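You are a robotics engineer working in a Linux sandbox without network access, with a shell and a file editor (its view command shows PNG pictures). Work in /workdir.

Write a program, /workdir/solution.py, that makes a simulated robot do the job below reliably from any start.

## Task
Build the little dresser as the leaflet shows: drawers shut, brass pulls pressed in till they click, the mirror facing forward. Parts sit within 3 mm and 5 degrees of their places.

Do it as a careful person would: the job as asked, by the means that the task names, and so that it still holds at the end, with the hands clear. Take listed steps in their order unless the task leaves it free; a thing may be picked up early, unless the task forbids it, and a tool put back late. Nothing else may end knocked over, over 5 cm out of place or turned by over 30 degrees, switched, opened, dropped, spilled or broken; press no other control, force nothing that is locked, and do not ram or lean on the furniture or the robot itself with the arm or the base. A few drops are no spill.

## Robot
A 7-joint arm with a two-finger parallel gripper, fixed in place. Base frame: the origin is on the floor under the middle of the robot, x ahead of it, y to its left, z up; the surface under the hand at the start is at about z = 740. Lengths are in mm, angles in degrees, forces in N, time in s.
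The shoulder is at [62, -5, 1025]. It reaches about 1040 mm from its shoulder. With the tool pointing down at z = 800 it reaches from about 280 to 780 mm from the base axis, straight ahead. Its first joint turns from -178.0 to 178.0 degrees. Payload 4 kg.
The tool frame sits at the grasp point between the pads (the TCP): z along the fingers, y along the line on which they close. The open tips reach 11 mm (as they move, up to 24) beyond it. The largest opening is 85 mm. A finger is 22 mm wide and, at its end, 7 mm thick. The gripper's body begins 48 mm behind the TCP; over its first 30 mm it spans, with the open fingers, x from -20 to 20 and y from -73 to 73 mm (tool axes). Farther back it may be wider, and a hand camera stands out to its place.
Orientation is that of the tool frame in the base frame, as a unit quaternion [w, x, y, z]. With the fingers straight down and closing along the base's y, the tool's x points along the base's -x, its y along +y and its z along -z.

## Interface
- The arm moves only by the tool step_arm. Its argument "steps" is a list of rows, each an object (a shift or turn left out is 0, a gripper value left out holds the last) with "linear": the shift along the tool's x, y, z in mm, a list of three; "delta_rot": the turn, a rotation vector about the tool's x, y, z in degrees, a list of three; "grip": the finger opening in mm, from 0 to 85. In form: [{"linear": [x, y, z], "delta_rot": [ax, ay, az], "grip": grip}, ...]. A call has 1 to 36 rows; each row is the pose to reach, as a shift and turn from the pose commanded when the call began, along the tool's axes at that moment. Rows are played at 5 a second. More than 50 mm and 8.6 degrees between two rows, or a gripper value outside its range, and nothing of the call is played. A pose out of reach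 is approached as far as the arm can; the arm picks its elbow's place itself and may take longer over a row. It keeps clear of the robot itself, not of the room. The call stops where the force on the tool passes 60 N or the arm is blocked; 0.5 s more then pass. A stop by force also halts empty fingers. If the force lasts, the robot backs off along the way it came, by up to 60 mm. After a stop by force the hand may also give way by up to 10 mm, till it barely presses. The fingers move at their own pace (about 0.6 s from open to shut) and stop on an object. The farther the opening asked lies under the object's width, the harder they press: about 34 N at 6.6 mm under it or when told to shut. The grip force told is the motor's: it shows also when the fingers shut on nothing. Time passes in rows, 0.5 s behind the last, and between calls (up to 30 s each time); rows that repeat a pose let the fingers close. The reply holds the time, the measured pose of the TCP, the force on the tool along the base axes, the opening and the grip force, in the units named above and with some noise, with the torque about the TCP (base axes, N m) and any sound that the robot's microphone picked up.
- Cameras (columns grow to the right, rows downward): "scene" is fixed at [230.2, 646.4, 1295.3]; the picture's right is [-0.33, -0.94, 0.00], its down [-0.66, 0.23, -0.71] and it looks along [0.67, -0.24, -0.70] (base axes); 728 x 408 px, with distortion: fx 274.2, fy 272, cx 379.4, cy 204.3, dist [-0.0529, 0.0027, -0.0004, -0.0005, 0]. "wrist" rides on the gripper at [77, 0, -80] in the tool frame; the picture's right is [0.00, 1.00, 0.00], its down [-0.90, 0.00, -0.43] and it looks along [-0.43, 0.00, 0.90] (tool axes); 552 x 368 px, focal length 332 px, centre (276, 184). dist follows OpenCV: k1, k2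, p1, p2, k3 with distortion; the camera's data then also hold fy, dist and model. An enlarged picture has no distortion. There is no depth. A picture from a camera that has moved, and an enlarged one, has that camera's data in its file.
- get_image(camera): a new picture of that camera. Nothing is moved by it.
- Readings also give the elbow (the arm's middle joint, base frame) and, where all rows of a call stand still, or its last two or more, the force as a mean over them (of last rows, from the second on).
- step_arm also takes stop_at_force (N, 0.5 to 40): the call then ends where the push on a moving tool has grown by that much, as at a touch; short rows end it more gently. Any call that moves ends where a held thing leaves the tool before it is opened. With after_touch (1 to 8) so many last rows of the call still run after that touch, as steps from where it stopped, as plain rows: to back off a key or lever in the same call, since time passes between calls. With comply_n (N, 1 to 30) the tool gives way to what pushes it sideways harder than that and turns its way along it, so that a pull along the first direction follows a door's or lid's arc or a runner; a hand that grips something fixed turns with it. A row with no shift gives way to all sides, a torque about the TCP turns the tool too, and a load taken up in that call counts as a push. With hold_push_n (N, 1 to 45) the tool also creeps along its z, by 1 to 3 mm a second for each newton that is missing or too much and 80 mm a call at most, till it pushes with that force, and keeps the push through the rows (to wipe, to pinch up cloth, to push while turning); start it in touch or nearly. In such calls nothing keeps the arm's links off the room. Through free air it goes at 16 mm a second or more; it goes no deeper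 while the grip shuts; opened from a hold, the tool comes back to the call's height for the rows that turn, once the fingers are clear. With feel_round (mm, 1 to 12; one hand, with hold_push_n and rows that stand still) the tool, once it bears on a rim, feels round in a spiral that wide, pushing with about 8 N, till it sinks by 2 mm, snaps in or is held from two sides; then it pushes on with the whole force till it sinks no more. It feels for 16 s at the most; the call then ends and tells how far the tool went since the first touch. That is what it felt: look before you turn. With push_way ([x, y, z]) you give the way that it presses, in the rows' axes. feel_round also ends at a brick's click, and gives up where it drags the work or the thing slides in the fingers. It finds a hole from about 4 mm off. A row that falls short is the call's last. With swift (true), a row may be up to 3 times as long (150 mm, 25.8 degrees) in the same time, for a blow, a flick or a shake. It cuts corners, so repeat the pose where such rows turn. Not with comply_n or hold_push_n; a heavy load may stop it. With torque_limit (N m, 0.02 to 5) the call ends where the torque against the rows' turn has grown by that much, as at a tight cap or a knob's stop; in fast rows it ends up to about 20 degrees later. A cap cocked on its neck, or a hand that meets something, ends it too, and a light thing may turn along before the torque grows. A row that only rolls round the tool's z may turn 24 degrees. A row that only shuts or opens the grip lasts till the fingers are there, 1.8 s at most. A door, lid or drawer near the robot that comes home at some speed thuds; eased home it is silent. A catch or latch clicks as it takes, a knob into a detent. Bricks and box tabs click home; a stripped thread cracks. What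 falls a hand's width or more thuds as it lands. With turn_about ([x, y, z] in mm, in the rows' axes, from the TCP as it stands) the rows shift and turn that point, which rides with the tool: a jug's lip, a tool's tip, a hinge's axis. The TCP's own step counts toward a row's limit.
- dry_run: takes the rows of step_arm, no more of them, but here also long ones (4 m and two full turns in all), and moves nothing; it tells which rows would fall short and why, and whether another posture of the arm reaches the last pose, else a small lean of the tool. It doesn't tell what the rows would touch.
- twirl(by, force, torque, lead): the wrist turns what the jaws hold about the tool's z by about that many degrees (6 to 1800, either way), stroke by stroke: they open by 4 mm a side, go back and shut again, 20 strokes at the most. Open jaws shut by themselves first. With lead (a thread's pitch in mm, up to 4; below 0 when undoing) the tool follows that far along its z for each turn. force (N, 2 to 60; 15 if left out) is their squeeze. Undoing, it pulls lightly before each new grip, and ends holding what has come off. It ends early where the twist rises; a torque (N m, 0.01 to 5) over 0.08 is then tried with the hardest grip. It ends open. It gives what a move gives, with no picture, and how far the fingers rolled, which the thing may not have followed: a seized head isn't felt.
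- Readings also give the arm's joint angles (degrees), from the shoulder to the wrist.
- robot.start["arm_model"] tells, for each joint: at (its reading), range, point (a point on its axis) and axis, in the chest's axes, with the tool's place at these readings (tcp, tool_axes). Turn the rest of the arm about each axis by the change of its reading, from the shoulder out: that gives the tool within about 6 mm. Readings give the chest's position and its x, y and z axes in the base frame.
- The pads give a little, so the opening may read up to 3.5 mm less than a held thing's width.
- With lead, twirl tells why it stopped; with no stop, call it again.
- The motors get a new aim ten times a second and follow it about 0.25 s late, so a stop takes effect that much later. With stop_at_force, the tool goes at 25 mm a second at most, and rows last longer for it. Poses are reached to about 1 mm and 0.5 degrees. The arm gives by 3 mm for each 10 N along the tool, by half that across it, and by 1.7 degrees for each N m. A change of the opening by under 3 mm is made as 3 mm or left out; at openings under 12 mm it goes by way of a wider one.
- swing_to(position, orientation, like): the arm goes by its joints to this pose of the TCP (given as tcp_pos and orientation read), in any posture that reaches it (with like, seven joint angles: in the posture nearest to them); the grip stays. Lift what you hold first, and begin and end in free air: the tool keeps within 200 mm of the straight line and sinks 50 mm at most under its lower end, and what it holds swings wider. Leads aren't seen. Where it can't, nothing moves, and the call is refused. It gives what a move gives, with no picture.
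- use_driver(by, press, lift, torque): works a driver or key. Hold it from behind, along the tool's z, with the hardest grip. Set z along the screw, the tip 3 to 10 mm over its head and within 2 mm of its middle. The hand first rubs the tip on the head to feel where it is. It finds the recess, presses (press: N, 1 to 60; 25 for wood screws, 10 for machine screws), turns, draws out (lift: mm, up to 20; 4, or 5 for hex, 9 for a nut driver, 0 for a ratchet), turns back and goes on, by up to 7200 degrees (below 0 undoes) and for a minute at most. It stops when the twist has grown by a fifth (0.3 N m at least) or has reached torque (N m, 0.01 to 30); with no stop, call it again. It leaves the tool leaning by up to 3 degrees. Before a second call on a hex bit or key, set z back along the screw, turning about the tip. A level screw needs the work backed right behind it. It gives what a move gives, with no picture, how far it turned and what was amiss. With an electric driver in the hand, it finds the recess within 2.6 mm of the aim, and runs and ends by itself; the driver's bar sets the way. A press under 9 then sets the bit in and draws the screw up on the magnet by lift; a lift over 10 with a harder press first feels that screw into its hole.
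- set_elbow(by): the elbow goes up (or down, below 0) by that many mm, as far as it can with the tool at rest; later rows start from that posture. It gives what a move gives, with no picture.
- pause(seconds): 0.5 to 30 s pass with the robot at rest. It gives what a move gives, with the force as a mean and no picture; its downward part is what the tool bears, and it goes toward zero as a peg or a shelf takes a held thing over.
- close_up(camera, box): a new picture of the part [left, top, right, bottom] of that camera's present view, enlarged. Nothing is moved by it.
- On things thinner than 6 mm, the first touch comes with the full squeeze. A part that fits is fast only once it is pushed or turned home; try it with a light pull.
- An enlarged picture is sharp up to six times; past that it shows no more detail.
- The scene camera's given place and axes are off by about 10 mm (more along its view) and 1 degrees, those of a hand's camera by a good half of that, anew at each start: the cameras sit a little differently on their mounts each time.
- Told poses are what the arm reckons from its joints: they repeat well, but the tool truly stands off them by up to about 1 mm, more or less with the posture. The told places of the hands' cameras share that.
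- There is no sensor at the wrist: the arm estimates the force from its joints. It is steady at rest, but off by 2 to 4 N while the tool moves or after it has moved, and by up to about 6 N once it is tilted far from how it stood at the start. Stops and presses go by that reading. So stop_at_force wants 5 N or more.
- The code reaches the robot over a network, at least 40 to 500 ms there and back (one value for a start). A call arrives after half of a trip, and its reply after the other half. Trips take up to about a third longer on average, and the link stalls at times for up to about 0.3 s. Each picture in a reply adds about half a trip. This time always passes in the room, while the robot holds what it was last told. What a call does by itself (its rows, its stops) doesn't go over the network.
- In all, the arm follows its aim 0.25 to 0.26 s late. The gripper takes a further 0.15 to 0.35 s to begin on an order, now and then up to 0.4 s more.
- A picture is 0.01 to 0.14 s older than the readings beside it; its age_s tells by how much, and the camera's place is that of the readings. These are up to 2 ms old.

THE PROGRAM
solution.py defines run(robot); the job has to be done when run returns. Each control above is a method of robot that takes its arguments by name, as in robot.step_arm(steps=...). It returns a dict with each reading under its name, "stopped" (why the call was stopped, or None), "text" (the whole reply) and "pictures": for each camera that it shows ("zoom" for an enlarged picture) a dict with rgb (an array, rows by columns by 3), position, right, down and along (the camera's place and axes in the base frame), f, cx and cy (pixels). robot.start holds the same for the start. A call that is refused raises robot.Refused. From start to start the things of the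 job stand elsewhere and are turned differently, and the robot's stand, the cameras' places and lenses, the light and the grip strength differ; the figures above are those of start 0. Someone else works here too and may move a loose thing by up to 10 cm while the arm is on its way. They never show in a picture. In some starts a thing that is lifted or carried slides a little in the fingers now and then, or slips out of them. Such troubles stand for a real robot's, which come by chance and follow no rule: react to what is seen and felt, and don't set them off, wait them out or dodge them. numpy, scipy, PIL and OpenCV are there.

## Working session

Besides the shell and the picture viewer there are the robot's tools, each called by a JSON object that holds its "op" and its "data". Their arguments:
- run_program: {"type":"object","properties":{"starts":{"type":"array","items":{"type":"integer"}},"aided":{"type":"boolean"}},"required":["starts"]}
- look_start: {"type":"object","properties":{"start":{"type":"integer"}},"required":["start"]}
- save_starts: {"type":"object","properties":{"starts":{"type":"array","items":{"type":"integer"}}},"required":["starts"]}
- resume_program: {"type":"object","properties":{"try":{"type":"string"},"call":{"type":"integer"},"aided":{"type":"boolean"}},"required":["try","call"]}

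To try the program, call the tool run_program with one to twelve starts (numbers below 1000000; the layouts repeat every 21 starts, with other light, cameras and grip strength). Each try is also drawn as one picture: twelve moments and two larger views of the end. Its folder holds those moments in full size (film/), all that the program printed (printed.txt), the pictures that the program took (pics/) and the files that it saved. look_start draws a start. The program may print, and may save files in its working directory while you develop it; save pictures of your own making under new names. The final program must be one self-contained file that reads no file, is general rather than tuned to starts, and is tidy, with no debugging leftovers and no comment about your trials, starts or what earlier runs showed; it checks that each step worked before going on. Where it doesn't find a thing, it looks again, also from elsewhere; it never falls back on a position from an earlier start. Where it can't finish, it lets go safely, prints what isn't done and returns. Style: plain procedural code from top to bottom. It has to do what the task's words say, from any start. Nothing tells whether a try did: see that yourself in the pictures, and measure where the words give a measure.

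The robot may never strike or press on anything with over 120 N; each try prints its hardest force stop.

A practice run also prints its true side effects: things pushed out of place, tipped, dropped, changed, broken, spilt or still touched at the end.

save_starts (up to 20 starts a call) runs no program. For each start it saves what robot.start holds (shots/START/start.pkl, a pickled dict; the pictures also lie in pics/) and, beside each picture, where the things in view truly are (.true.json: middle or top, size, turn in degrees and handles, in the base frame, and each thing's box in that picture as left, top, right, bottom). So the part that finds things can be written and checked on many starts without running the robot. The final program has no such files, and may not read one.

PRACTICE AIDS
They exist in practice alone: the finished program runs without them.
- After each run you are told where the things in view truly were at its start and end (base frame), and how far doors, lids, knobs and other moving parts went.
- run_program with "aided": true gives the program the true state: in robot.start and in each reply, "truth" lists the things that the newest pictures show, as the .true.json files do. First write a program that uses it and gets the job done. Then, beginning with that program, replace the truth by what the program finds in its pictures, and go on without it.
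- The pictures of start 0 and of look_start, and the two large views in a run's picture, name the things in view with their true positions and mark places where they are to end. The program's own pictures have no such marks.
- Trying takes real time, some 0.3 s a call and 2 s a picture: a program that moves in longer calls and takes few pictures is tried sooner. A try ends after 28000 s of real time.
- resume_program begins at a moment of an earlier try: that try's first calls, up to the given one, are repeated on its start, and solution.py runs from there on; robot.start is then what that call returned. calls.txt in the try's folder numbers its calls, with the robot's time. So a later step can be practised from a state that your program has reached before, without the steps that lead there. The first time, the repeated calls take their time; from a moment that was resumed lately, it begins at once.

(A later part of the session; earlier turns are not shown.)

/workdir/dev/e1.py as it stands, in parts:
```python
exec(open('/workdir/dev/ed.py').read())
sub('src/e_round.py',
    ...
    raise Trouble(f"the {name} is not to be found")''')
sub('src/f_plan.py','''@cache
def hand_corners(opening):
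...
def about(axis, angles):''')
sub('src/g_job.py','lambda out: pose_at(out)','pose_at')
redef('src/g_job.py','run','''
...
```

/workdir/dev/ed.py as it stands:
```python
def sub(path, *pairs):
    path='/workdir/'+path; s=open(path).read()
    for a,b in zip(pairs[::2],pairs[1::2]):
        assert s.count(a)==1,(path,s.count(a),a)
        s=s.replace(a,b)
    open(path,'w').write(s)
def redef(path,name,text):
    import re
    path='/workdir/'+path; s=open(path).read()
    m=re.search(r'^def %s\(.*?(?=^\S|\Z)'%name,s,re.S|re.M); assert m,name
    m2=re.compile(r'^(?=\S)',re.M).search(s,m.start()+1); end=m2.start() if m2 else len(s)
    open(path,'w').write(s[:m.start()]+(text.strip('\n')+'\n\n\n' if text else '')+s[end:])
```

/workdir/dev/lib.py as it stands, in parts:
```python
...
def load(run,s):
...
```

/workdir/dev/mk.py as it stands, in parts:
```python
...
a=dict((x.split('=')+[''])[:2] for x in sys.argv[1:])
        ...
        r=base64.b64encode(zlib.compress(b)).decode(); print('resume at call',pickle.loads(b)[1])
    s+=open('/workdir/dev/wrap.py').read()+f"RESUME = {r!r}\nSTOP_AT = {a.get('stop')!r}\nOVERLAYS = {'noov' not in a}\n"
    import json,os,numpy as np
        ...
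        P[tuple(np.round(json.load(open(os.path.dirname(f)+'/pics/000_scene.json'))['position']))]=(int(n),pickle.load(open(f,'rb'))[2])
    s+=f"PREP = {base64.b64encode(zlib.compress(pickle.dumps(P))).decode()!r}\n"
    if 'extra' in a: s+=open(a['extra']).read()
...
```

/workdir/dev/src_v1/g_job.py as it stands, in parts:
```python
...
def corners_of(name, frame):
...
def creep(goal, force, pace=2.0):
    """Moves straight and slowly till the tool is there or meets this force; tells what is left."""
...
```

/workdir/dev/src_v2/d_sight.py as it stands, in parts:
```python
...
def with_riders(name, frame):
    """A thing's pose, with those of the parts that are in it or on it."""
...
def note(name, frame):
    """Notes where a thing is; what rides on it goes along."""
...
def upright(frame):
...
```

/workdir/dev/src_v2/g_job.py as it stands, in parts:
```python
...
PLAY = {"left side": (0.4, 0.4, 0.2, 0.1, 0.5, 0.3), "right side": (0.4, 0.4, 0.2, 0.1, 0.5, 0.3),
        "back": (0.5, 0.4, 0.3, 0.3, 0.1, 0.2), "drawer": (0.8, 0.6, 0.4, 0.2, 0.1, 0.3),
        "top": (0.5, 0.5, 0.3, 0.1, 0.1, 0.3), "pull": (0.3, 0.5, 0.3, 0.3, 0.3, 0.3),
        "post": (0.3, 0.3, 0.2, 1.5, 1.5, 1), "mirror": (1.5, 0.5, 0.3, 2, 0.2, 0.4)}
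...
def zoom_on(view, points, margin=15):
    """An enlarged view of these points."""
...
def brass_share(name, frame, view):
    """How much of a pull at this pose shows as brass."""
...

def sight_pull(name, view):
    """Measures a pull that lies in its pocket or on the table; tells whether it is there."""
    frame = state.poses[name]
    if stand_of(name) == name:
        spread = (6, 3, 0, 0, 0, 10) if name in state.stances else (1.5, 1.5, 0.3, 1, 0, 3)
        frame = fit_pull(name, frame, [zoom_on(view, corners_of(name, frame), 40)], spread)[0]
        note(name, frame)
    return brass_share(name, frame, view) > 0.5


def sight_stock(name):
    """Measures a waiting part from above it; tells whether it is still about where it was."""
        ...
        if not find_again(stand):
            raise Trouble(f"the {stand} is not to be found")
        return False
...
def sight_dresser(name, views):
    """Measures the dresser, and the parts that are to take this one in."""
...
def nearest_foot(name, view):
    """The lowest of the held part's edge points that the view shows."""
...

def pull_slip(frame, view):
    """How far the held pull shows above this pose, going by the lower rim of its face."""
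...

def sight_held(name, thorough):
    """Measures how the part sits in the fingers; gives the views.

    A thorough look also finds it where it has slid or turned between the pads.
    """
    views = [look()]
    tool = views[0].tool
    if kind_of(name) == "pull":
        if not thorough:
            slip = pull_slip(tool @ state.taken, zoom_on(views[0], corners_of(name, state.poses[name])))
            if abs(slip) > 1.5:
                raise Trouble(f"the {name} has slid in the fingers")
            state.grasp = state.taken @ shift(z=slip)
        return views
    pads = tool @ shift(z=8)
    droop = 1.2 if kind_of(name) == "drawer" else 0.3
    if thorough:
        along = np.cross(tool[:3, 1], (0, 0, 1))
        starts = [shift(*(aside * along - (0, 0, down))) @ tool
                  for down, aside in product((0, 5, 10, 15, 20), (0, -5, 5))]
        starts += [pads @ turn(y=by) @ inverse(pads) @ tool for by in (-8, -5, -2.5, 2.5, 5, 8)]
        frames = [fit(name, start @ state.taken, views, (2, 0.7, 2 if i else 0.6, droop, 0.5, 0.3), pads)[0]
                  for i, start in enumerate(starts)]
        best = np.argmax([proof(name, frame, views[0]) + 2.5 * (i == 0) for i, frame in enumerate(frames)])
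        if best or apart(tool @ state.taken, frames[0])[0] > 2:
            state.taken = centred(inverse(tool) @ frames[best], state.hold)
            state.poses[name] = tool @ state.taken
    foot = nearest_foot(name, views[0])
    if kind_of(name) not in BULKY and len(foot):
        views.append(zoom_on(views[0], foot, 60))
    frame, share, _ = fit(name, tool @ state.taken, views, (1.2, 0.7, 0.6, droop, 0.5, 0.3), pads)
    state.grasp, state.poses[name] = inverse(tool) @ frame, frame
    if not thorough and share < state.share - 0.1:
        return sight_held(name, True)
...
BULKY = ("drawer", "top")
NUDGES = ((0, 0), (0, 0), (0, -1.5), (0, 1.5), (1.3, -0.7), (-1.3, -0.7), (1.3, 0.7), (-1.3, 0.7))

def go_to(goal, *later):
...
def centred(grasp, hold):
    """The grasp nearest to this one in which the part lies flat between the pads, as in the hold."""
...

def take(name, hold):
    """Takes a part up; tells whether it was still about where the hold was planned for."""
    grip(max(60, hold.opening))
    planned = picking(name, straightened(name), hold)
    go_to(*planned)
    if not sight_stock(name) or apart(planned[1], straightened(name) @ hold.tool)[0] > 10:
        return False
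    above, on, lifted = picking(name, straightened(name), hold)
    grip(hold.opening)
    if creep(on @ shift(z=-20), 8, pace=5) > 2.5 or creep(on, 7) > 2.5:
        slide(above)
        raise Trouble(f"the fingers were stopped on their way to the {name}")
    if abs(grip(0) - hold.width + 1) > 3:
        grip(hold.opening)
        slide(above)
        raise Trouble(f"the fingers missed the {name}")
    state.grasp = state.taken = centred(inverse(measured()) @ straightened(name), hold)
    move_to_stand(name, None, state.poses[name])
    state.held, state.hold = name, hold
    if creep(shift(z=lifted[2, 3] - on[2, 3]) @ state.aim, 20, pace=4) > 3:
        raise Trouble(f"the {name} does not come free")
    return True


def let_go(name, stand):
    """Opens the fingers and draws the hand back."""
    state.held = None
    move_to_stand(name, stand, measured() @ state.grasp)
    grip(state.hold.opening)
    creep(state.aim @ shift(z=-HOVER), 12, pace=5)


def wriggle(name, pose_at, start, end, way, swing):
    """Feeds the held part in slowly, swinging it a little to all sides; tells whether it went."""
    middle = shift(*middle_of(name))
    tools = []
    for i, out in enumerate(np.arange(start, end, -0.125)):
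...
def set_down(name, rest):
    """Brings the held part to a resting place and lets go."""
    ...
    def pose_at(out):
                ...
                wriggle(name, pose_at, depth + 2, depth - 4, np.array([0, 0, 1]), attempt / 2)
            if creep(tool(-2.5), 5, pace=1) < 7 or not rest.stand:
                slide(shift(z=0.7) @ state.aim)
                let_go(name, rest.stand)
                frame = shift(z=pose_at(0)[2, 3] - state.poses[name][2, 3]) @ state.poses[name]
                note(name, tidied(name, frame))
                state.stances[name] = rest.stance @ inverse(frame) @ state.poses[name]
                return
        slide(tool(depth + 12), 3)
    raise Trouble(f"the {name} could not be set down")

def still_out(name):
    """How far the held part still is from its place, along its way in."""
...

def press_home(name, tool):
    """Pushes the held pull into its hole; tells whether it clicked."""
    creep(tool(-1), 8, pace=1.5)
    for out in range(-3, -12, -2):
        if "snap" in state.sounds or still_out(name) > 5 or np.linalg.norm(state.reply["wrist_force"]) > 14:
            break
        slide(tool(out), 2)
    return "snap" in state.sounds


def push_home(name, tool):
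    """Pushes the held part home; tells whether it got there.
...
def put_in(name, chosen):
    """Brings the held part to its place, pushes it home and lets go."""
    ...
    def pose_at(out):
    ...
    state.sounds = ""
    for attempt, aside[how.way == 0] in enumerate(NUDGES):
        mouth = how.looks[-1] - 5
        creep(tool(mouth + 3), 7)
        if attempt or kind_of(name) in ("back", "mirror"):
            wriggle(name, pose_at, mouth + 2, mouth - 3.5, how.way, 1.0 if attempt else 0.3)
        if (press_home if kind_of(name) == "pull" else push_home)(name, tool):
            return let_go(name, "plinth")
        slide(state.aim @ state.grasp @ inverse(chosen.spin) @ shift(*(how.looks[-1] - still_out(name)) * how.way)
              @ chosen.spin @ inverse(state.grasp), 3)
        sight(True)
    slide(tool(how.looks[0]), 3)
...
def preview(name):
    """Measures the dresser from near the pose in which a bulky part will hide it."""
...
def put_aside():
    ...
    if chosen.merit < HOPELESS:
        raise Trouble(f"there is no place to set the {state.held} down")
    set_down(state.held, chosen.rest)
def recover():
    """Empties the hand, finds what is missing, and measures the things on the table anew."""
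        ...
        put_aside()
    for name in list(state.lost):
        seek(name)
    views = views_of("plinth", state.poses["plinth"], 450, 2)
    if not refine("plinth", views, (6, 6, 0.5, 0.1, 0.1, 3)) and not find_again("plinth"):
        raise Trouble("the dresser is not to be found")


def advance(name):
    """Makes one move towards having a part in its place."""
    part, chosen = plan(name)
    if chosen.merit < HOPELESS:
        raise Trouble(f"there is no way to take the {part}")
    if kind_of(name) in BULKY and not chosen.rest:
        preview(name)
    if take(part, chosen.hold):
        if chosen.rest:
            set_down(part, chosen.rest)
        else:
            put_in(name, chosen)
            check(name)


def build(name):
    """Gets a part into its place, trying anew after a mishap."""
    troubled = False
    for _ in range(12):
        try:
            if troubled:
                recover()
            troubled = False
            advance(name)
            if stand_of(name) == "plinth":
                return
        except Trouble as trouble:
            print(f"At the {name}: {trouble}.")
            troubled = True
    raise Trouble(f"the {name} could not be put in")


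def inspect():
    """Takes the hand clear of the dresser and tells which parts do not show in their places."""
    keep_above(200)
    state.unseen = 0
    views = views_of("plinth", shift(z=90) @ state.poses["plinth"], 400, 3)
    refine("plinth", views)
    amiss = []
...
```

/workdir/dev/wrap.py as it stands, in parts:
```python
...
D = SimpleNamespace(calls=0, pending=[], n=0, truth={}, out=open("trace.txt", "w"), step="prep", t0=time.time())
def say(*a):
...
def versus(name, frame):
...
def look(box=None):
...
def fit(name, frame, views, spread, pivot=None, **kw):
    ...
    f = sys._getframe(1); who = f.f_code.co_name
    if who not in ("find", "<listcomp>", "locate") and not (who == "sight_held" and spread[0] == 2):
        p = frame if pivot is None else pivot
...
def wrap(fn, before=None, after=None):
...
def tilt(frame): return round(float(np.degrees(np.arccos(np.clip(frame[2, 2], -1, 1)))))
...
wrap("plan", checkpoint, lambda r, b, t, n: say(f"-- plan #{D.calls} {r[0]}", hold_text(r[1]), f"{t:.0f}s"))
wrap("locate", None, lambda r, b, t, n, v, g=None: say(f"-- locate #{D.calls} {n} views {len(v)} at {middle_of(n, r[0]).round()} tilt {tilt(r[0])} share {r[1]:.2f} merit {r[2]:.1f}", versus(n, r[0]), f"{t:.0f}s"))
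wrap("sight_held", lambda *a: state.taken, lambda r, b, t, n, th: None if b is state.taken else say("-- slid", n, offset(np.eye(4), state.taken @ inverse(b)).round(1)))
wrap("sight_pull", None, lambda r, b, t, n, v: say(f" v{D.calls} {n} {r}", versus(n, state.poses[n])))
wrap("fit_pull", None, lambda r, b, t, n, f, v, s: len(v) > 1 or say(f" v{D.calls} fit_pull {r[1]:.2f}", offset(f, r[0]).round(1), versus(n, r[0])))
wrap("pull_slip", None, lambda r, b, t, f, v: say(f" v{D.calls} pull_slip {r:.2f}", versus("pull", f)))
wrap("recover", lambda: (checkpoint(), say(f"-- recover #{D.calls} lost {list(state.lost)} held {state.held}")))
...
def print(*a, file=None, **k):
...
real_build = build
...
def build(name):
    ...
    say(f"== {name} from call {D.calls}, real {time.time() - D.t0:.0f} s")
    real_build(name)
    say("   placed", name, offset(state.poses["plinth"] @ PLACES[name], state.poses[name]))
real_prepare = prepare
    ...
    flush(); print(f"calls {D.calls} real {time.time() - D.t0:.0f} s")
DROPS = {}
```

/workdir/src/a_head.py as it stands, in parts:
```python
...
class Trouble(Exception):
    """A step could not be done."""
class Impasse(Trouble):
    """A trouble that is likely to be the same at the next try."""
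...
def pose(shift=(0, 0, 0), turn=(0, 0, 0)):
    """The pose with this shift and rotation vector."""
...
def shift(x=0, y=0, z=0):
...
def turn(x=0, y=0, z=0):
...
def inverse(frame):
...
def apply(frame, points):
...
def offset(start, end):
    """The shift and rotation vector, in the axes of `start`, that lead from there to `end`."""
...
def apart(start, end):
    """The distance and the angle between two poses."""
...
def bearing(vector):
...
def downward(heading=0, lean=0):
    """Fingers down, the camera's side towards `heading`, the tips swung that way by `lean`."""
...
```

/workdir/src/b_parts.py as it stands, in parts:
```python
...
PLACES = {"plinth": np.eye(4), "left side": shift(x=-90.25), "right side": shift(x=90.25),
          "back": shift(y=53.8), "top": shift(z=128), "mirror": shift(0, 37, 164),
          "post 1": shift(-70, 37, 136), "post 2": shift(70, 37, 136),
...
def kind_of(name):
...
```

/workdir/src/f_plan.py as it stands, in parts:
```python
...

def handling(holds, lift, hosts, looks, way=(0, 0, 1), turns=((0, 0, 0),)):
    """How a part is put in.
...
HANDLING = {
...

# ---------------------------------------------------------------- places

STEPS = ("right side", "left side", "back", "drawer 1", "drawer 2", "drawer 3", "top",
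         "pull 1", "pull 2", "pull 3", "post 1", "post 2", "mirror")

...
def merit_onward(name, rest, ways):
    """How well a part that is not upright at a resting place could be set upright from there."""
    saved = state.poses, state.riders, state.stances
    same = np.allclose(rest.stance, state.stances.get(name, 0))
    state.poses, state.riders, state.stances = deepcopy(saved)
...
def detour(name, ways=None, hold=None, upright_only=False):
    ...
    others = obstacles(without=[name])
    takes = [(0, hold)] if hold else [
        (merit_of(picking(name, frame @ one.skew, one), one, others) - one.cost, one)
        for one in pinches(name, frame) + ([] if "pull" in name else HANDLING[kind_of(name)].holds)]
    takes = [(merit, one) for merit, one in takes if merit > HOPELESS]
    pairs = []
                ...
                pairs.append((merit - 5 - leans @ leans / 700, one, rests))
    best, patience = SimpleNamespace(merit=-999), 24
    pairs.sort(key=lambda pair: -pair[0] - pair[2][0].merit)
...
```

```bash
cd /workdir; cat > dev/e_.py <<'E'
exec(open('/workdir/dev/ed.py').read())
G='src/g_job.py'
redef(G,'sight_pull','''
def sight_pull(name, view):
    """Measures a pull that lies in its pocket or loose; tells whether it is there."""
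    frame, miss = state.poses[name], 0
    if stand_of(name) == name:
        spread = (5, 5, 0, 0, 0, 10) if name in state.stances else (1.5, 1.5, 0.3, 1, 0, 3)
        frame, miss = fit_pull(name, [frame], [zoom_on(view, corners_of(name, frame), 50)], spread)
        note(name, frame)
    return miss < (0.4 if name in state.stances else 0.8) and brass_share(name, frame, view) > 0.4
''')
redef(G,'pull_slip','')
redef(G,'sight_held','''
def sight_held(name, thorough):
    """Measures how the part sits in the fingers; gives the views.

    A thorough look also finds it where it has slid or turned between the pads.
    """
    views = [look()]
    if kind_of(name) == "pull":
        return views
    tool = views[0].tool
    pads = tool @ shift(z=8) @ turn(y=bearing(-tool[2, 2::-2]))
    droop = 1.2 if kind_of(name) == "drawer" else 0.3
    if thorough:
        starts = [(shift(*(aside * pads[:3, 0] - (0, 0, down))) @ tool, 2 if aside else 0.5, 2 if down else 0.6)
                  for down, aside in product((0, 5, 10, 15, 20), (0, -5, 5))]
        starts += [(pads @ turn(y=by) @ inverse(pads) @ tool, 2, 2) for by in (-8, -5, -2.5, 2.5, 5, 8)]
        frames = [fit(name, start @ state.taken, views, (aside, 0.7, down, droop, 0.5, 0.3), pads)[0]
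                  for start, aside, down in starts]
        best = np.argmax([proof(name, frame, views[0]) + 2.5 * (i == 0) for i, frame in enumerate(frames)])
        if best or apart(tool @ state.taken, frames[0])[0] > 2:
            state.taken = centred(inverse(tool) @ frames[best], state.hold)
            state.poses[name] = tool @ state.taken
    foot = nearest_foot(name, views[0])
    if kind_of(name) not in BULKY and len(foot):
        views.append(zoom_on(views[0], foot, 60))
    aside = 0.3 if name == "mirror" else 1.2
    frame, share, _ = fit(name, tool @ state.taken, views, (aside, 0.7, 0.6, droop, 0.5, 0.3), pads)
    state.grasp, state.poses[name] = inverse(tool) @ frame, frame
    if not thorough and share < state.share - 0.1:
        return sight_held(name, True)
    state.share = share
    return views
''')
sub(G,'''NUDGES = ((0, 0), (0, 0), (0, -1.5), (0, 1.5), (1.3, -0.7), (-1.3, -0.7), (1.3, 0.7), (-1.3, 0.7))''',
'''
# Where a part is tried next if it does not enter: for one that goes in downward, and level.
NUDGES = (((0, 0), (0, 0), (0, -1.5), (0, 1.5), (1.3, -0.7), (-1.3, -0.7), (1.3, 0.7), (-1.3, 0.7)),
          ((0, 0), (0, 1.8), (0, 0), (0, 3.6), (0, -1.5), (1.3, 1), (-1.3, 1), (0, 5.4)))''')
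redef(G,'take','''
def take(name, hold):
    """Takes a part up; tells whether it was still about where the hold was planned for."""
    grip(max(60, hold.opening))
    planned = picking(name, straightened(name) @ hold.skew, hold)
    go_to(*planned)
    if not sight_stock(name):
        return False
    frame = straightened(name) @ hold.skew
    above, on, lifted = picking(name, frame, hold)
    if apart(planned[1], on)[0] > 10:
        return False
    grip(hold.opening)
    deeper = 1.5 * (kind_of(name) == "pull")
    if creep(on @ shift(z=-20), 8, pace=5) > 2.5 or creep(shift(z=-deeper) @ on, 7) > 2.5 + deeper:
        slide(above)
        raise Trouble(f"the fingers were stopped on their way to the {name}")
    if abs(grip(0) - hold.width + 1) > (3 if np.allclose(hold.skew, np.eye(4)) else 8):
        grip(hold.opening)
        slide(above)
        raise Trouble(f"the fingers missed the {name}")
    state.grasp = state.taken = state.at_first = centred(inverse(measured()) @ frame, hold)
    move_to_stand(name, None, frame)
    state.held, state.hold = name, hold
    rises = np.array([shift(z=lifted[2, 3] - on[2, 3] + up) @ state.aim for up in range(0, 101, 20)])
    reached = [i == 0 or posture(rise, on)[1] > 0 for i, rise in enumerate(rises)]
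    if creep(rises[np.argmax(np.clip(room_along(rises, obstacles()), 0, 6) * reached)], 20, pace=4) > 3:
        raise Trouble(f"the {name} does not come free")
    return True


def sag():
    """How far the held part seems to have slid down in the fingers."""
    before, now = (middle_of(state.held, state.aim @ grasp)[2] for grasp in (state.at_first, state.grasp))
    return max(before - now, 0)
''')
sub(G,'''            if creep(tool(-2.5), 5, pace=1) < 7 or not rest.stand:
                slide(shift(z=0.7) @ state.aim)
                let_go(name, rest.stand)
                frame = shift(z=pose_at(0)[2, 3] - state.poses[name][2, 3]) @ state.poses[name]
                note(name, tidied(name, frame))
                state.stances[name] = rest.stance @ inverse(frame) @ state.poses[name]
                return
''','''            if creep(tool(-2.5 - sag()), 5, pace=1) < 7 + sag() + 2 * attempt or not rest.stand:
                slide(shift(z=0.7) @ state.aim)
                let_go(name, rest.stand)
                return rest_at(name, rest, pose_at(0))
''')
redef(G,'still_out','''
def still_out(name, tool):
    """How far the held part is from its place, along its way in, with the tool at this pose."""
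    return (inverse(place_of(name)) @ tool @ state.grasp)[:3, 3] @ HANDLING[kind_of(name)].way
''')
redef(G,'press_home','''
def press_home(name, tool):
    """Pushes the held pull into its hole; tells whether it clicked."""
    creep(tool(-1), 8, pace=1.5)
    for out in range(-3, -12, -2):
        if ("snap" in state.sounds or still_out(name, measured()) > 5
                or np.linalg.norm(state.reply["wrist_force"]) > 14):
            break
        slide(tool(out), 2)
    return "snap" in state.sounds
''')
redef(G,'push_home','''
def push_home(name, tool, slack):
    """Pushes the held part home; tells whether it came within `slack` of its place.

    A wide part that meets something at one end turns between the pads before any force is felt.
    """
    how = HANDLING[kind_of(name)]
    if kind_of(name) in ("back", "top", "mirror"):
        before = state.grasp
        creep(tool(max(how.looks[-1] - 21, -1.5)), 7, pace=1.5)
        sight_held(name, True)
        if abs(offset(inverse(before), inverse(state.grasp))[4]) > 1.8:
            return False
    creep(tool(-2.5 - sag() * how.way[2]), 8, pace=2)
    return still_out(name, measured()) < slack


def take_up_play(name):
    """Draws a part that sits loosely a little towards the middle of its place, front to back."""
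    plinth = upright(state.poses["plinth"])
    behind = (inverse(plinth @ PLACES[name]) @ measured() @ state.grasp)[1, 3]
    creep(shift(*-np.clip(behind, -1.2, 1.2) * plinth[:3, 1] + (0, 0, 0.7)) @ state.aim, 6, pace=0.5)
''')
sub(G,'''    for attempt, aside[how.way == 0] in enumerate(NUDGES):
        mouth = how.looks[-1] - 5
        creep(tool(mouth + 3), 7)
''','''    mouth = how.looks[-1] - 5
    for attempt, aside[how.way == 0] in enumerate(NUDGES[abs(how.way[1])]):
        creep(tool(mouth + 3), 7)
''','''        if (press_home if kind_of(name) == "pull" else push_home)(name, tool):
            return let_go(name, "plinth")
        slide(state.aim @ state.grasp @ inverse(chosen.spin) @ shift(*(how.looks[-1] - still_out(name)) * how.way)
              @ chosen.spin @ inverse(state.grasp), 3)
''','''        # A part that is stopped again and again, well inside, has slid down unseen and is home.
        slack = np.clip(mouth - 4, 3.5, 16) if attempt > 1 and how.way[2] else 3.5
        if press_home(name, tool) if kind_of(name) == "pull" else push_home(name, tool, slack):
            if kind_of(name) in ("post", "mirror"):
                take_up_play(name)
            return let_go(name, "plinth")
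        back = (how.looks[-1] - still_out(name, state.aim)) * place_of(name)[:3, :3] @ how.way
        slide(shift(*back) @ state.aim, 3)
''')
redef(G,'check','''
def shows_in_place(name, views):
    """Measures a part that was let go; tells whether it sits in its place."""
    note(name, place_of(name))
    sight_dresser(name, views)
    if kind_of(name) == "pull":
        return max(brass_share(name, place_of(name), view) for view in views) > 0.25
    frame, share, _ = fit(name, place_of(name), views, np.maximum(PLAY[kind_of(name)], 0.7))
    note(name, frame)
    return share > 0.45


def check(name):
    """Looks at a part that was put in, if need be also from elsewhere."""
    if not (shows_in_place(name, [look()]) or shows_in_place(name, views_of(name, place_of(name), 330, 3))):
        lose(name, state.poses[name])
        raise Trouble(f"the {name} does not show in its place")
''')
sub(G,'''    for name in list(state.lost):
        seek(name)
''','''    for name in list(state.lost):
        seek(name)
        distance, angle = apart(state.poses[name], state.poses["plinth"] @ PLACES[name])
        if distance < 3 and angle < 4 and kind_of(name) != "pull":
            move_to_stand(name, "plinth", state.poses[name])
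''','''        raise Trouble("the dresser is not to be found")''','''        raise Impasse("the dresser is not to be found")''',
'''            raise Trouble(f"the {stand} is not to be found")''','''            raise Impasse(f"the {stand} is not to be found")''',
'''        raise Trouble(f"there is no place to set the {state.held} down")''','''        raise Impasse(f"there is no place to set the {state.held} down")''')
redef(G,'advance','''
def advance(name):
    """Makes one move towards having a part in its place."""
    part, chosen = plan(name)
    if chosen.merit < HOPELESS:
        if stand_of(part) == part:
            lose(part, state.poses[part])
        raise Impasse(f"there is no way to take the {part}")
    if kind_of(name) in BULKY and not chosen.rest:
        preview(name)
    if take(part, chosen.hold):
        if chosen.rest:
            set_down(part, chosen.rest)
        else:
            put_in(name, chosen)
''')
redef(G,'build','''
def build(name):
    """Gets a part into its place, trying anew after a mishap."""
    troubled, impasses = False, 0
    for _ in range(30):
        try:
            if troubled:
                recover()
            troubled = False
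            if stand_of(name) != "plinth":
                advance(name)
            if stand_of(name) == "plinth":
                return check(name)
        except Trouble as trouble:
            print(f"At the {name}: {trouble}.")
            troubled, impasses = True, impasses + isinstance(trouble, Impasse)
            if impasses == 3:
                break
    raise Trouble(f"the {name} could not be put in")
''')
sub(G,'''    keep_above(200)
    state.unseen = 0
    views = views_of("plinth", shift(z=90)''','''    keep_above(200)
    state.unseen = 0
    grip(85)
    views = views_of("plinth", shift(z=90)''')
sub('src/f_plan.py','''    saved = state.poses, state.riders, state.stances
    same =''','''    if kind_of(name) == "pull":
        return ways[0].merit - 35
    saved = state.poses, state.riders, state.stances
    same =''','SimpleNamespace(merit=-999), 24','SimpleNamespace(merit=-999), 12')
sub('dev/wrap.py','''wrap("locate", None, lambda r, b, t, n, v, g=None: say(f"-- locate #{D.calls} {n} views {len(v)} at {middle_of(n, r[0]).round()} tilt {tilt(r[0])} share {r[1]:.2f} merit {r[2]:.1f}", versus(n, r[0]), f"{t:.0f}s"))''',
'''wrap("locate", None, lambda r, b, t, n, v, g=None: say(f"-- locate #{D.calls} {n} none") if r[0] is None else say(f"-- locate #{D.calls} {n} views {len(v)} at {middle_of(n, r[0]).round()} up {r[0][2, :3].round(2)} share {r[1]:.2f}", versus(n, r[0]), f"{t:.0f}s"))''',
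'offset(f, r[0]).round(1), versus(n, r[0])))\nwrap("pull_slip", None, lambda r, b, t, f, v: say(f" v{D.calls} pull_slip {r:.2f}", versus("pull", f)))','offset(f[0], r[0]).round(1), versus(n, r[0])))',
'len(v) > 1 or say','len(f) > 1 or say',
'not (who == "sight_held" and spread[0] == 2)','not (who == "sight_held" and spread[0] in (2, 0.5))',
'("find", "<listcomp>", "locate")','("find", "<listcomp>", "locate", "fitted")')
E
python3 dev/e_.py; export OMP_NUM_THREADS=1; python3 dev/mk.py; timeout 550 python3 dev/t_drop.py pull "range(10)" v
```

```text
2430 lines
0 9 pull 1 +y0 h11 r546  | [-81 w16*] [-47 w22] -20 22s
0 10 pull 1 +y0 h11 r533  | [-63 w16] -20 9s
0 11 pull 2 +z0 h8 r443  | [-32 w22] -15 8s
0 12 pull 2 +y0 h11 r457  | [-75 w16*] [-42 w22] -15 22s
0 13 pull 3 +z0 h8 r450  | -16 0s
0 14 pull 3 +z0 h177 r489 top | -8 0s
1 9 pull 1 +z0 h8 r761  | -25 0s
1 10 pull 1 +z0 h8 r625  | -25 0s
1 11 pull 2 +z0 h8 r733  | [-34 w22] -15 7s
1 12 pull 2 +z0 h8 r585  | [-32 w22] -15 9s
1 13 pull 3 +y0 h11 r650  | [-58 w16] -16 8s
1 14 pull 3 +y0 h11 r466  | [-75 w16*] [-75 w16*] [-75 w16*] [-75 w16*] [-75 w16*] [-75 w16*] 50s
2 10 pull 1 +y0 h23 r707 pur,pu3 | [-65 w16] -18 19s
2 11 pull 1 +z0 h8 r569  | -18 0s
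2 12 pull 2 +z0 h8 r767  | [-35 w22] -15 8s
2 13 pull 2 +y0 h11 r559  | [-75 w16*] [-42 w22] -15 23s
2 14 pull 3 +z0 h8 r560  | [-32 w22] -15 10s
2 15 pull 3 +y0 h11 r543  | [-75 w16*] [-75 w16*] [-75 w16*] [-75 w16*] [-75 w16*] [-75 w16*] 55s
3 10 pull 1 +y0 h11 r647  | [-61 w16] -18 8s
3 11 pull 1 +z0 h8 r560  | [-37 w22] -18 9s
3 12 pull 2 +y0 h11 r742  | [-77 w16*] [-42 w22] -15 22s
3 13 pull 2 +z0 h8 r533  | -15 0s
3 14 pull 3 +z0 h8 r609  | -15 0s
3 15 pull 3 +z0 h8 r526  | -15 0s
4 9 pull 1 +z0 h8 r776  | [-40 w22] -18 7s
4 10 pull 1 +z0 h8 r525  | -18 0s
4 11 pull 2 +y0 h11 r712  | [-75 w16*] [-42 w22] -15 22s
4 12 pull 2 +y43 h48 r450 pu1 | [-34 w16] -15 36s
4 13 pull 3 +z0 h8 r797  | -15 0s
4 14 pull 3 +y0 h11 r563  | [-75 w16*] [-75 w16*] [-75 w16*] [-75 w16*] [-75 w16*] [-75 w16*] 55s
5 9 pull 1 +y0 h11 r606  | [-78 w16*] [-45 w22] -18 22s
5 10 pull 1 +z0 h8 r653  | [-36 w22] -18 8s
5 11 pull 2 +z0 h8 r680 pur | [-42 w22] -15 14s
5 12 pull 2 +z0 h8 r518  | [-32 w22] -15 9s
5 13 pull 3 +y0 h11 r589  | [-57 w16] -15 9s
5 14 pull 3 +z0 h8 r609  | -15 0s
6 9 pull 1 +z0 h8 r604  | [-46 w16] -18 9s
6 10 pull 1 +z0 h8 r544  | -18 0s
6 11 pull 2 +z0 h8 r468  | [-32 w22] -15 9s
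6 12 pull 2 +z0 h8 r469  | -15 0s
6 13 pull 3 +z0 h8 r509  | [-32 w22] -15 9s
6 14 pull 3 +z0 h8 r474  | -17 0s
7 9 pull 1 +z0 h8 r723  | [-37 w16] -18 9s
7 10 pull 1 +z0 h177 r442 top | -18 0s
7 11 pull 2 +z0 h8 r620  | [-31 w16] -15 9s
7 12 pull 2 +z3 h24 r564  | NONE-225 32s
7 13 pull 3 +z0 h8 r874  | -19 0s
7 14 pull 3 +z0 h8 r491  | -15 0s
```

```bash
cd /workdir; cat > dev/e_.py <<'E'
exec(open('/workdir/dev/ed.py').read())
P='src/f_plan.py'
sub(P,'''def handling(holds''','''def tipping_holds(skew):
    """Holds on a pull's head in which the pads clear the table whether it stands or lies."""
    found = []
    for roll, lean, end in product((0, 180), (24, 30, 56, 62), (0, 180)):
        tool = downward(-90, lean) @ turn(z=end)
        _, y, z = apply(tool, [(-11, 0, tips(16)), (11, 0, tips(16))]).min(0)
        found.append(hold_of(turn(y=roll) @ shift(y=-13.2 - y, z=-7.4 - z) @ tool, 16, 26, 10, skew))
    return found


def handling(holds''',
'''    takes = [(0, hold)] if hold else [
        (merit_of(picking(name, frame @ one.skew, one), one, others) - one.cost, one)
        for one in pinches(name, frame) + ([] if "pull" in name else HANDLING[kind_of(name)].holds)]
''','''    takes = [(0, hold)] if hold else [
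        (merit_of(picking(name, frame @ one.skew, one), one, others) - one.cost, one)
        for one in pinches(name, frame) + special_holds(name, frame)]
''','''

# ---------------------------------------------------------------- places
''','''

def special_holds(name, frame):
    """The holds that are made for this kind of part, as far as they serve to move it elsewhere."""
    if kind_of(name) != "pull":
        return HANDLING[kind_of(name)].holds
    return [hold for skew, _ in skews_of(name, frame) for hold in tipping_holds(skew) if frame[2, 1] > 0.9]


# ---------------------------------------------------------------- places
''')
E
python3 dev/e_.py; export OMP_NUM_THREADS=1; (timeout 570 python3 dev/t_drop.py pull "range(10,20)" v > dev/o2.txt &) ; timeout 570 python3 dev/t_drop.py pull "range(10)" v | grep -v "+z0 h8 .* | -.. 0s"; cat dev/o2.txt | grep -v "+z0 h8 .* | -.. 0s"
```

```text
0 9 pull 1 +y0 h11 r546  | [-59 w16] -20 10s
0 10 pull 1 +y0 h11 r533  | [-59 w16] -20 11s
0 11 pull 2 +z0 h8 r443  | [-32 w22] -15 9s
0 12 pull 2 +y0 h11 r457  | [-54 w16] -15 10s
0 14 pull 3 +z0 h177 r489 top | -8 0s
1 11 pull 2 +z0 h8 r733  | [-34 w22] -15 8s
1 12 pull 2 +z0 h8 r585  | [-32 w22] -15 9s
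1 13 pull 3 +y0 h11 r650  | [-54 w16] -16 8s
1 14 pull 3 +y0 h11 r466  | [-54 w16] -16 9s
2 10 pull 1 +y0 h23 r707 pur,pu3 | [-57 w16] -18 21s
2 12 pull 2 +z0 h8 r767  | [-35 w22] -15 9s
2 13 pull 2 +y0 h11 r559  | [-54 w16] -15 9s
2 14 pull 3 +z0 h8 r560  | [-32 w22] -15 11s
2 15 pull 3 +y0 h11 r543  | [-54 w16] -15 10s
3 10 pull 1 +y0 h11 r647  | [-57 w16] -18 10s
3 11 pull 1 +z0 h8 r560  | [-37 w22] -18 10s
3 12 pull 2 +y0 h11 r742  | [-54 w16] -15 10s
4 9 pull 1 +z0 h8 r776  | [-40 w22] -18 8s
4 11 pull 2 +y0 h11 r712  | [-54 w16] -15 10s
4 12 pull 2 +y43 h48 r450 pu1 | [-34 w16] -15 42s
4 14 pull 3 +y0 h11 r563  | [-54 w16] -15 10s
5 9 pull 1 +y0 h11 r606  | [-57 w16] -18 10s
5 10 pull 1 +z0 h8 r653  | [-36 w22] -18 9s
5 11 pull 2 +z0 h8 r680 pur | [-42 w22] -15 15s
5 12 pull 2 +z0 h8 r518  | [-32 w22] -15 10s
5 13 pull 3 +y0 h11 r589  | [-54 w16] -15 11s
6 9 pull 1 +z0 h8 r604  | [-46 w16] -18 10s
6 11 pull 2 +z0 h8 r468  | [-32 w22] -15 10s
6 13 pull 3 +z0 h8 r509  | [-32 w22] -15 10s
7 9 pull 1 +z0 h8 r723  | [-37 w16] -18 10s
7 10 pull 1 +z0 h177 r442 top | -18 0s
7 11 pull 2 +z0 h8 r620  | [-31 w16] -15 9s
7 12 pull 2 +z3 h24 r564  | NONE-225 34s
8 9 pull 1 +z0 h20 r615 pur,pu2 | [-38 w22] -18 21s
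8 10 pull 1 +z0 h8 r599 pur | [-38 w16] -18 9s
8 11 pull 2 +y0 h23 r640 pur | [-54 w16] -15 19s
8 12 pull 2 +y0 h11 r510  | [-54 w16] -15 10s
9 9 pull 1 +z16 h36 r504  | [-89 w22] -18 35s
9 10 pull 1 +z0 h177 r389 top | [-39 w16] -18 25s
9 11 pull 2 +z0 h8 r691  | [-32 w22] -15 9s
9 12 pull 2 +z0 h8 r605  | [-32 w22] -15 9s
9 13 pull 3 +y0 h11 r536  | [-54 w16] -15 10s
9 14 pull 3 +z0 h8 r591  | [-32 w22] -15 10s
good 59 of 60
10 9 pull 1 +z0 h8 r607  | [-36 w22] -18 9s
10 10 pull 1 +y0 h11 r574  | [-57 w16] -18 10s
10 11 pull 2 +z0 h8 r537  | [-32 w22] -15 11s
10 13 pull 3 +z0 h8 r668  | [-55 w22] -15 10s
11 10 pull 1 +z0 h15 r609 pur | [-45 w16] -18 15s
11 11 pull 1 +z0 h8 r673  | [-36 w22] -18 9s
11 12 pull 2 +z0 h24 r547 por | [-42 w16] -15 30s
11 13 pull 2 +y0 h11 r380  | [-54 w16] -15 11s
11 15 pull 3 +z0 h8 r390  | [-34 w16] -15 11s
12 9 pull 1 +z0 h8 r458  | [-36 w22] -18 10s
12 10 pull 1 +z0 h8 r436  | [-36 w22] -18 10s
12 12 pull 2 +z42 h14 r440  | [-35 w16] -15 10s
12 14 pull 3 +y0 h11 r393  | [-54 w16] -15 11s
13 9 pull 1 +z0 h8 r650 pur | [-45 w22] -18 15s
13 10 pull 1 +z0 h8 r558  | [-36 w22] -18 9s
13 11 pull 2 +z0 h8 r629  | [-32 w22] -15 10s
13 12 pull 2 +y0 h11 r505  | [-54 w16] -15 11s
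14 12 pull 1 +z36 h29 r351 plh | [-80 w22] -18 30s
14 13 pull 2 +z0 h8 r510  | [-32 w22] -15 11s
14 14 pull 2 +y0 h11 r333  | [-56 w16] -15 13s
14 15 pull 3 +y0 h11 r480  | [-54 w16] -15 11s
14 16 pull 3 +z0 h8 r594  | [-32 w22] -15 10s
15 9 pull 1 +y0 h11 r655  | [-63 w16] -25 8s
15 10 pull 1 +y0 h11 r612  | [-63 w16] -25 9s
15 11 pull 2 +z0 h8 r573  | [-31 w16] -15 9s
15 12 pull 2 +z0 h8 r713  | [-33 w16] -15 8s
15 13 pull 3 +z0 h8 r713  | [-32 w16] -15 8s
15 14 pull 3 +z0 h8 r542  | [-38 w16] -15 10s
16 9 pull 1 +z0 h8 r567 pur | [-42 w16] -22 9s
16 10 pull 1 +z0 h8 r525  | [-39 w22] -22 10s
16 11 pull 2 +y0 h23 r583 pur | [-54 w16] -15 19s
16 12 pull 2 +z0 h8 r554  | [-37 w22] -15 10s
16 14 pull 3 +y0 h11 r618  | [-56 w16] -17 9s
17 9 pull 1 +z0 h8 r525  | [-36 w22] -19 10s
17 10 pull 1 +z0 h8 r587  | [-36 w22] -19 9s
17 11 pull 2 -y0 h11 r606  | -9 0s
17 12 pull 2 +y0 h11 r498  | [-54 w16] -15 11s
18 9 pull 1 +y22 h39 r451  | [-49 w16] -18 34s
18 11 pull 2 +z0 h20 r571 pur | [-34 w16] -15 16s
18 12 pull 2 +y0 h11 r553  | [-54 w16] -15 10s
18 14 pull 3 +z0 h177 r445 top | [-53 w16] -15 25s
19 9 pull 1 +z0 h20 r629 pur | [-39 w16] -20 17s
19 11 pull 2 +z0 h8 r662  | [-31 w16] -15 9s
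19 12 pull 2 +z33 h8 r639 pur | -11 0s
```

{"op": "save_starts", "data": {"starts": [117,118,119,120,121,122,123,124]}}

```text
shots/117: start.pkl, pics/000_scene.true.json, pics/000_wrist.true.json
shots/118: start.pkl, pics/000_scene.true.json, pics/000_wrist.true.json
shots/119: start.pkl, pics/000_scene.true.json, pics/000_wrist.true.json
shots/120: start.pkl, pics/000_scene.true.json, pics/000_wrist.true.json
shots/121: start.pkl, pics/000_scene.true.json, pics/000_wrist.true.json
shots/122: start.pkl, pics/000_scene.true.json, pics/000_wrist.true.json
shots/123: start.pkl, pics/000_scene.true.json, pics/000_wrist.true.json
shots/124: start.pkl, pics/000_scene.true.json, pics/000_wrist.true.json
```

```bash
cd /workdir; cat > dev/e_.py <<'E'
exec(open('/workdir/dev/ed.py').read())
sub('dev/mk.py','''    s+=f"PREP =''','''    for n in filter(None,a.get('ids','').split(',')):
        P[tuple(np.round(pickle.load(open(f'/workdir/shots/{n}/start.pkl','rb'))['pictures']['scene']['position']))]=(int(n),None)
    s+=f"PREP =''')
sub('dev/wrap.py','''    real_build(name)
''','''    thing = MOVES.get(getattr(D, "start", None), {}).get(name)
    if thing:
        group = with_riders(thing, state.poses[thing]); others = obstacles(without=[*group, "table"])
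        for far, angle in product((90, 70, 50, 30, 15), range(10, 360, 30)):
            frame = shift(*apply(turn(z=angle), (far, 0, 0))) @ state.poses[thing] @ turn(z=8)
            if min(clearance(f, boxes_of(n), others)[0] for n, f in with_riders(thing, frame).items()) > 25 and 380 < np.linalg.norm((frame[:3, 3] - state.shoulder)[:2]) < 720:
                note(thing, frame); say("-- belief moved", thing, far, angle); break
    real_build(name)
''','DROPS = {}','DROPS = {}\nMOVES = {}')
E
python3 dev/e_.py
cat > dev/x3.py <<'E'
DROPS = {117: {"pull 1": [(1, 40)], "post 1": [(1, 40)], "left side": [(1, 40)]},
         118: {"pull 2": [(0, 60), (2, 30)], "drawer 2": [(1, 40)], "mirror": [(1, 40)]},
         119: {"pull 3": [(2, 60)], "top": [(1, 40)], "post 2": [(0, 60)]}}
MOVES = {117: {"drawer 1": "drawer 1", "pull 2": "pull holder"}, 118: {"right side": "plinth", "top": "top"}, 119: {"left side": "rack", "post 1": "post holder"}}
E
python3 dev/mk.py ids=117,118,119 extra=dev/x3.py; export OMP_NUM_THREADS=1; (python3 dev/t_drop.py side,post,drawer,top "range(20)" v > dev/o1.txt 2>&1 &)
```

```text
2459 lines
```

{"op": "run_program", "data": {"starts": [117,118,119], "aided": true}}

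```text
start 117: the program ran to its end; ended at 1534 s after 675 calls; force stops 0; side effects: none; picture: runs/026_start117/film.png
truly, at the start (base frame, mm): dresser plinth middle [359.0, 56.0, 751.0], turned -167.0 degrees; left dresser side middle [526.0, 296.0, 821.0], turned -96.0 degrees; right dresser side middle [520.0, 239.0, 821.0], turned -96.0 degrees; back panel middle [532.0, 367.0, 810.0], turned -6.0 degrees; little drawer middle [278.0, -217.0, 760.0], turned -99.0 degrees; little drawer middle [459.0, -214.0, 760.0], turned -93.0 degrees; little drawer middle [390.0, -437.0, 760.0], turned -159.0 degrees; dresser top middle [317.0, 446.0, 758.0], turned 85.0 degrees; mirror post middle [556.0, -311.0, 793.0], turned -88.0 degrees; mirror post middle [557.0, -361.0, 793.0], turned -88.0 degrees; framed mirror middle [539.0, 427.0, 796.0], turned -6.0 degrees; brass pull middle [561.0, -147.0, 755.0], turned -88.0 degrees; brass pull middle [562.0, -187.0, 755.0], turned -88.0 degrees; brass pull middle [564.0, -226.0, 755.0], turned -88.0 degrees; post holder middle [557.0, -336.0, 748.0], turned -88.0 degrees
truly, at the end (base frame, mm): dresser plinth middle [359.0, 56.0, 751.0], turned -167.0 degrees; left dresser side middle [444.0, 71.0, 822.0], turned -167.0 degrees; right dresser side middle [275.0, 32.0, 822.0], turned -167.0 degrees; back panel middle [370.0, 3.0, 825.0], turned 13.0 degrees; little drawer middle [357.0, 64.0, 866.0], turned -167.0 degrees; little drawer middle [357.0, 65.0, 782.0], turned -167.0 degrees; little drawer middle [357.0, 64.0, 824.0], turned -167.0 degrees; dresser top middle [359.0, 54.0, 908.0], turned -167.0 degrees; mirror post middle [300.0, 2.0, 947.0], turned -167.0 degrees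; mirror post middle [436.0, 34.0, 947.0], turned -167.0 degrees; framed mirror middle [369.0, 19.0, 976.0], turned -167.0 degrees; brass pull middle [344.0, 122.0, 783.0], turned 13.0 degrees; brass pull middle [343.0, 122.0, 825.0], turned -167.0 degrees; brass pull middle [344.0, 122.0, 867.0], turned -167.0 degrees; knob holder middle [562.0, -187.0, 746.0], turned -88.0 degrees; dresser leaflet middle [731.0, -128.0, 873.0], turned -100.0 degrees
At the pull 1: the pull 1 slipped out of the fingers.
At the post 1: the post 1 slipped out of the fingers.
The dresser is built.
calls 675 real 2003 s

start 118: the program ran to its end; ended at 3245 s after 1340 calls; force stops 0; side effects: none; picture: runs/026_start118/film.png
truly, at the start (base frame, mm): dresser plinth middle [410.0, 447.0, 751.0], turned 55.0 degrees; left dresser side middle [264.0, 622.0, 821.0], turned -58.0 degrees; right dresser side middle [295.0, 574.0, 821.0], turned -58.0 degrees; back panel middle [225.0, 682.0, 810.0], turned 32.0 degrees; little drawer middle [445.0, 128.0, 760.0], turned -49.0 degrees; little drawer middle [553.0, 256.0, 760.0], turned -45.0 degrees; little drawer middle [689.0, 22.0, 760.0], turned -153.0 degrees; dresser top middle [34.0, 522.0, 758.0], turned -65.0 degrees; mirror post middle [795.0, 271.0, 793.0], turned -76.0 degrees; mirror post middle [807.0, 222.0, 793.0], turned -76.0 degrees; framed mirror middle [193.0, 732.0, 796.0], turned 32.0 degrees; brass pull middle [605.0, 353.0, 755.0], turned -40.0 degrees; brass pull middle [636.0, 327.0, 755.0], turned -40.0 degrees; brass pull middle [666.0, 302.0, 755.0], turned -40.0 degrees
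truly, at the end (base frame, mm): dresser plinth middle [410.0, 447.0, 751.0], turned 55.0 degrees; left dresser side middle [356.0, 379.0, 822.0], turned 55.0 degrees; right dresser side middle [457.0, 520.0, 822.0], turned 55.0 degrees; back panel middle [366.0, 479.0, 825.0], turned 55.0 degrees; dresser top middle [409.0, 447.0, 908.0], turned 55.0 degrees; mirror post middle [339.0, 412.0, 947.0], turned 54.0 degrees; mirror post middle [420.0, 525.0, 947.0], turned 54.0 degrees; framed mirror middle [241.0, 558.0, 823.0], turned 46.0 degrees; post holder middle [801.0, 247.0, 748.0], turned -76.0 degrees
At the right side: the dresser is not where it was.
At the drawer 2: the drawer 2 slipped out of the fingers.
At the pull 2: the pull 2 slipped out of the fingers.
At the pull 2: the pull 2 slipped out of the fingers.
At the mirror: the mirror slipped out of the fingers.
At the mirror: the mirror is not to be found.
At the mirror: the mirror is not to be found.
At the mirror: the mirror is not to be found.
Stopped, since the mirror could not be put in. Not put in: mirror.
calls 1340 real 3480 s

start 119: the program ran to its end; ended at 3473 s after 1281 calls; force stops 0; side effects: none; picture: runs/026_start119/film.png
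truly, at the start (base frame, mm): dresser plinth middle [508.0, 112.0, 751.0], turned 18.0 degrees; left dresser side middle [596.0, 339.0, 821.0], turned -85.0 degrees; right dresser side middle [602.0, 283.0, 821.0], turned -85.0 degrees; back panel middle [588.0, 410.0, 810.0], turned 5.0 degrees; little drawer middle [331.0, -112.0, 760.0], turned -96.0 degrees; little drawer middle [494.0, -123.0, 760.0], turned -85.0 degrees; little drawer middle [400.0, -315.0, 760.0], turned 177.0 degrees; dresser top middle [349.0, 371.0, 758.0], turned 98.0 degrees; mirror post middle [634.0, -214.0, 793.0], turned -78.0 degrees; mirror post middle [644.0, -263.0, 793.0], turned -78.0 degrees; framed mirror middle [582.0, 470.0, 796.0], turned 5.0 degrees; brass pull middle [626.0, -34.0, 755.0], turned -98.0 degrees; brass pull middle [620.0, -74.0, 755.0], turned -98.0 degrees; brass pull middle [615.0, -114.0, 755.0], turned -98.0 degrees; panel rack middle [591.0, 375.0, 750.0], turned -85.0 degrees
truly, at the end (base frame, mm): dresser plinth middle [508.0, 112.0, 751.0], turned 18.0 degrees; left dresser side middle [592.0, 134.0, 822.0], turned -162.0 degrees; right dresser side middle [427.0, 81.0, 822.0], turned -162.0 degrees; back panel middle [524.0, 60.0, 825.0], turned -162.0 degrees; dresser top middle [508.0, 111.0, 908.0], turned -162.0 degrees; mirror post middle [453.0, 54.0, 947.0], turned -162.0 degrees; mirror post middle [586.0, 97.0, 947.0], turned 18.0 degrees; framed mirror middle [521.0, 76.0, 976.0], turned -162.0 degrees; dresser leaflet middle [799.0, -11.0, 873.0], turned -86.0 degrees; knob holder middle [620.0, -74.0, 746.0], turned -98.0 degrees
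At the drawer 1: the top slipped out of the fingers.
At the drawer 1: no clear way for the arm.
At the drawer 1: no clear way for the arm.
At the drawer 1: no clear way for the arm.
At the drawer 1: no clear way for the arm.
At the drawer 1: no clear way for the arm.
At the drawer 1: no clear way for the arm.
At the drawer 1: no clear way for the arm.
At the drawer 1: no clear way for the arm.
At the drawer 1: no clear way for the arm.
At the drawer 1: no clear way for the arm.
At the drawer 1: no clear way for the arm.
At the drawer 1: no clear way for the arm.
At the drawer 1: no clear way for the arm.
At the drawer 1: no clear way for the arm.
At the drawer 1: no clear way for the arm.
At the drawer 1: no clear way for the arm.
At the drawer 1: no clear way for the arm.
At the drawer 1: no clear way for the arm.
At the drawer 1: no clear way for the arm.
At the drawer 1: no clear way for the arm.
At the pull 3: the pull 3 slipped out of the fingers.
At the post 2: the post 2 slipped out of the fingers.
The dresser is built.
calls 1281 real 3997 s
```

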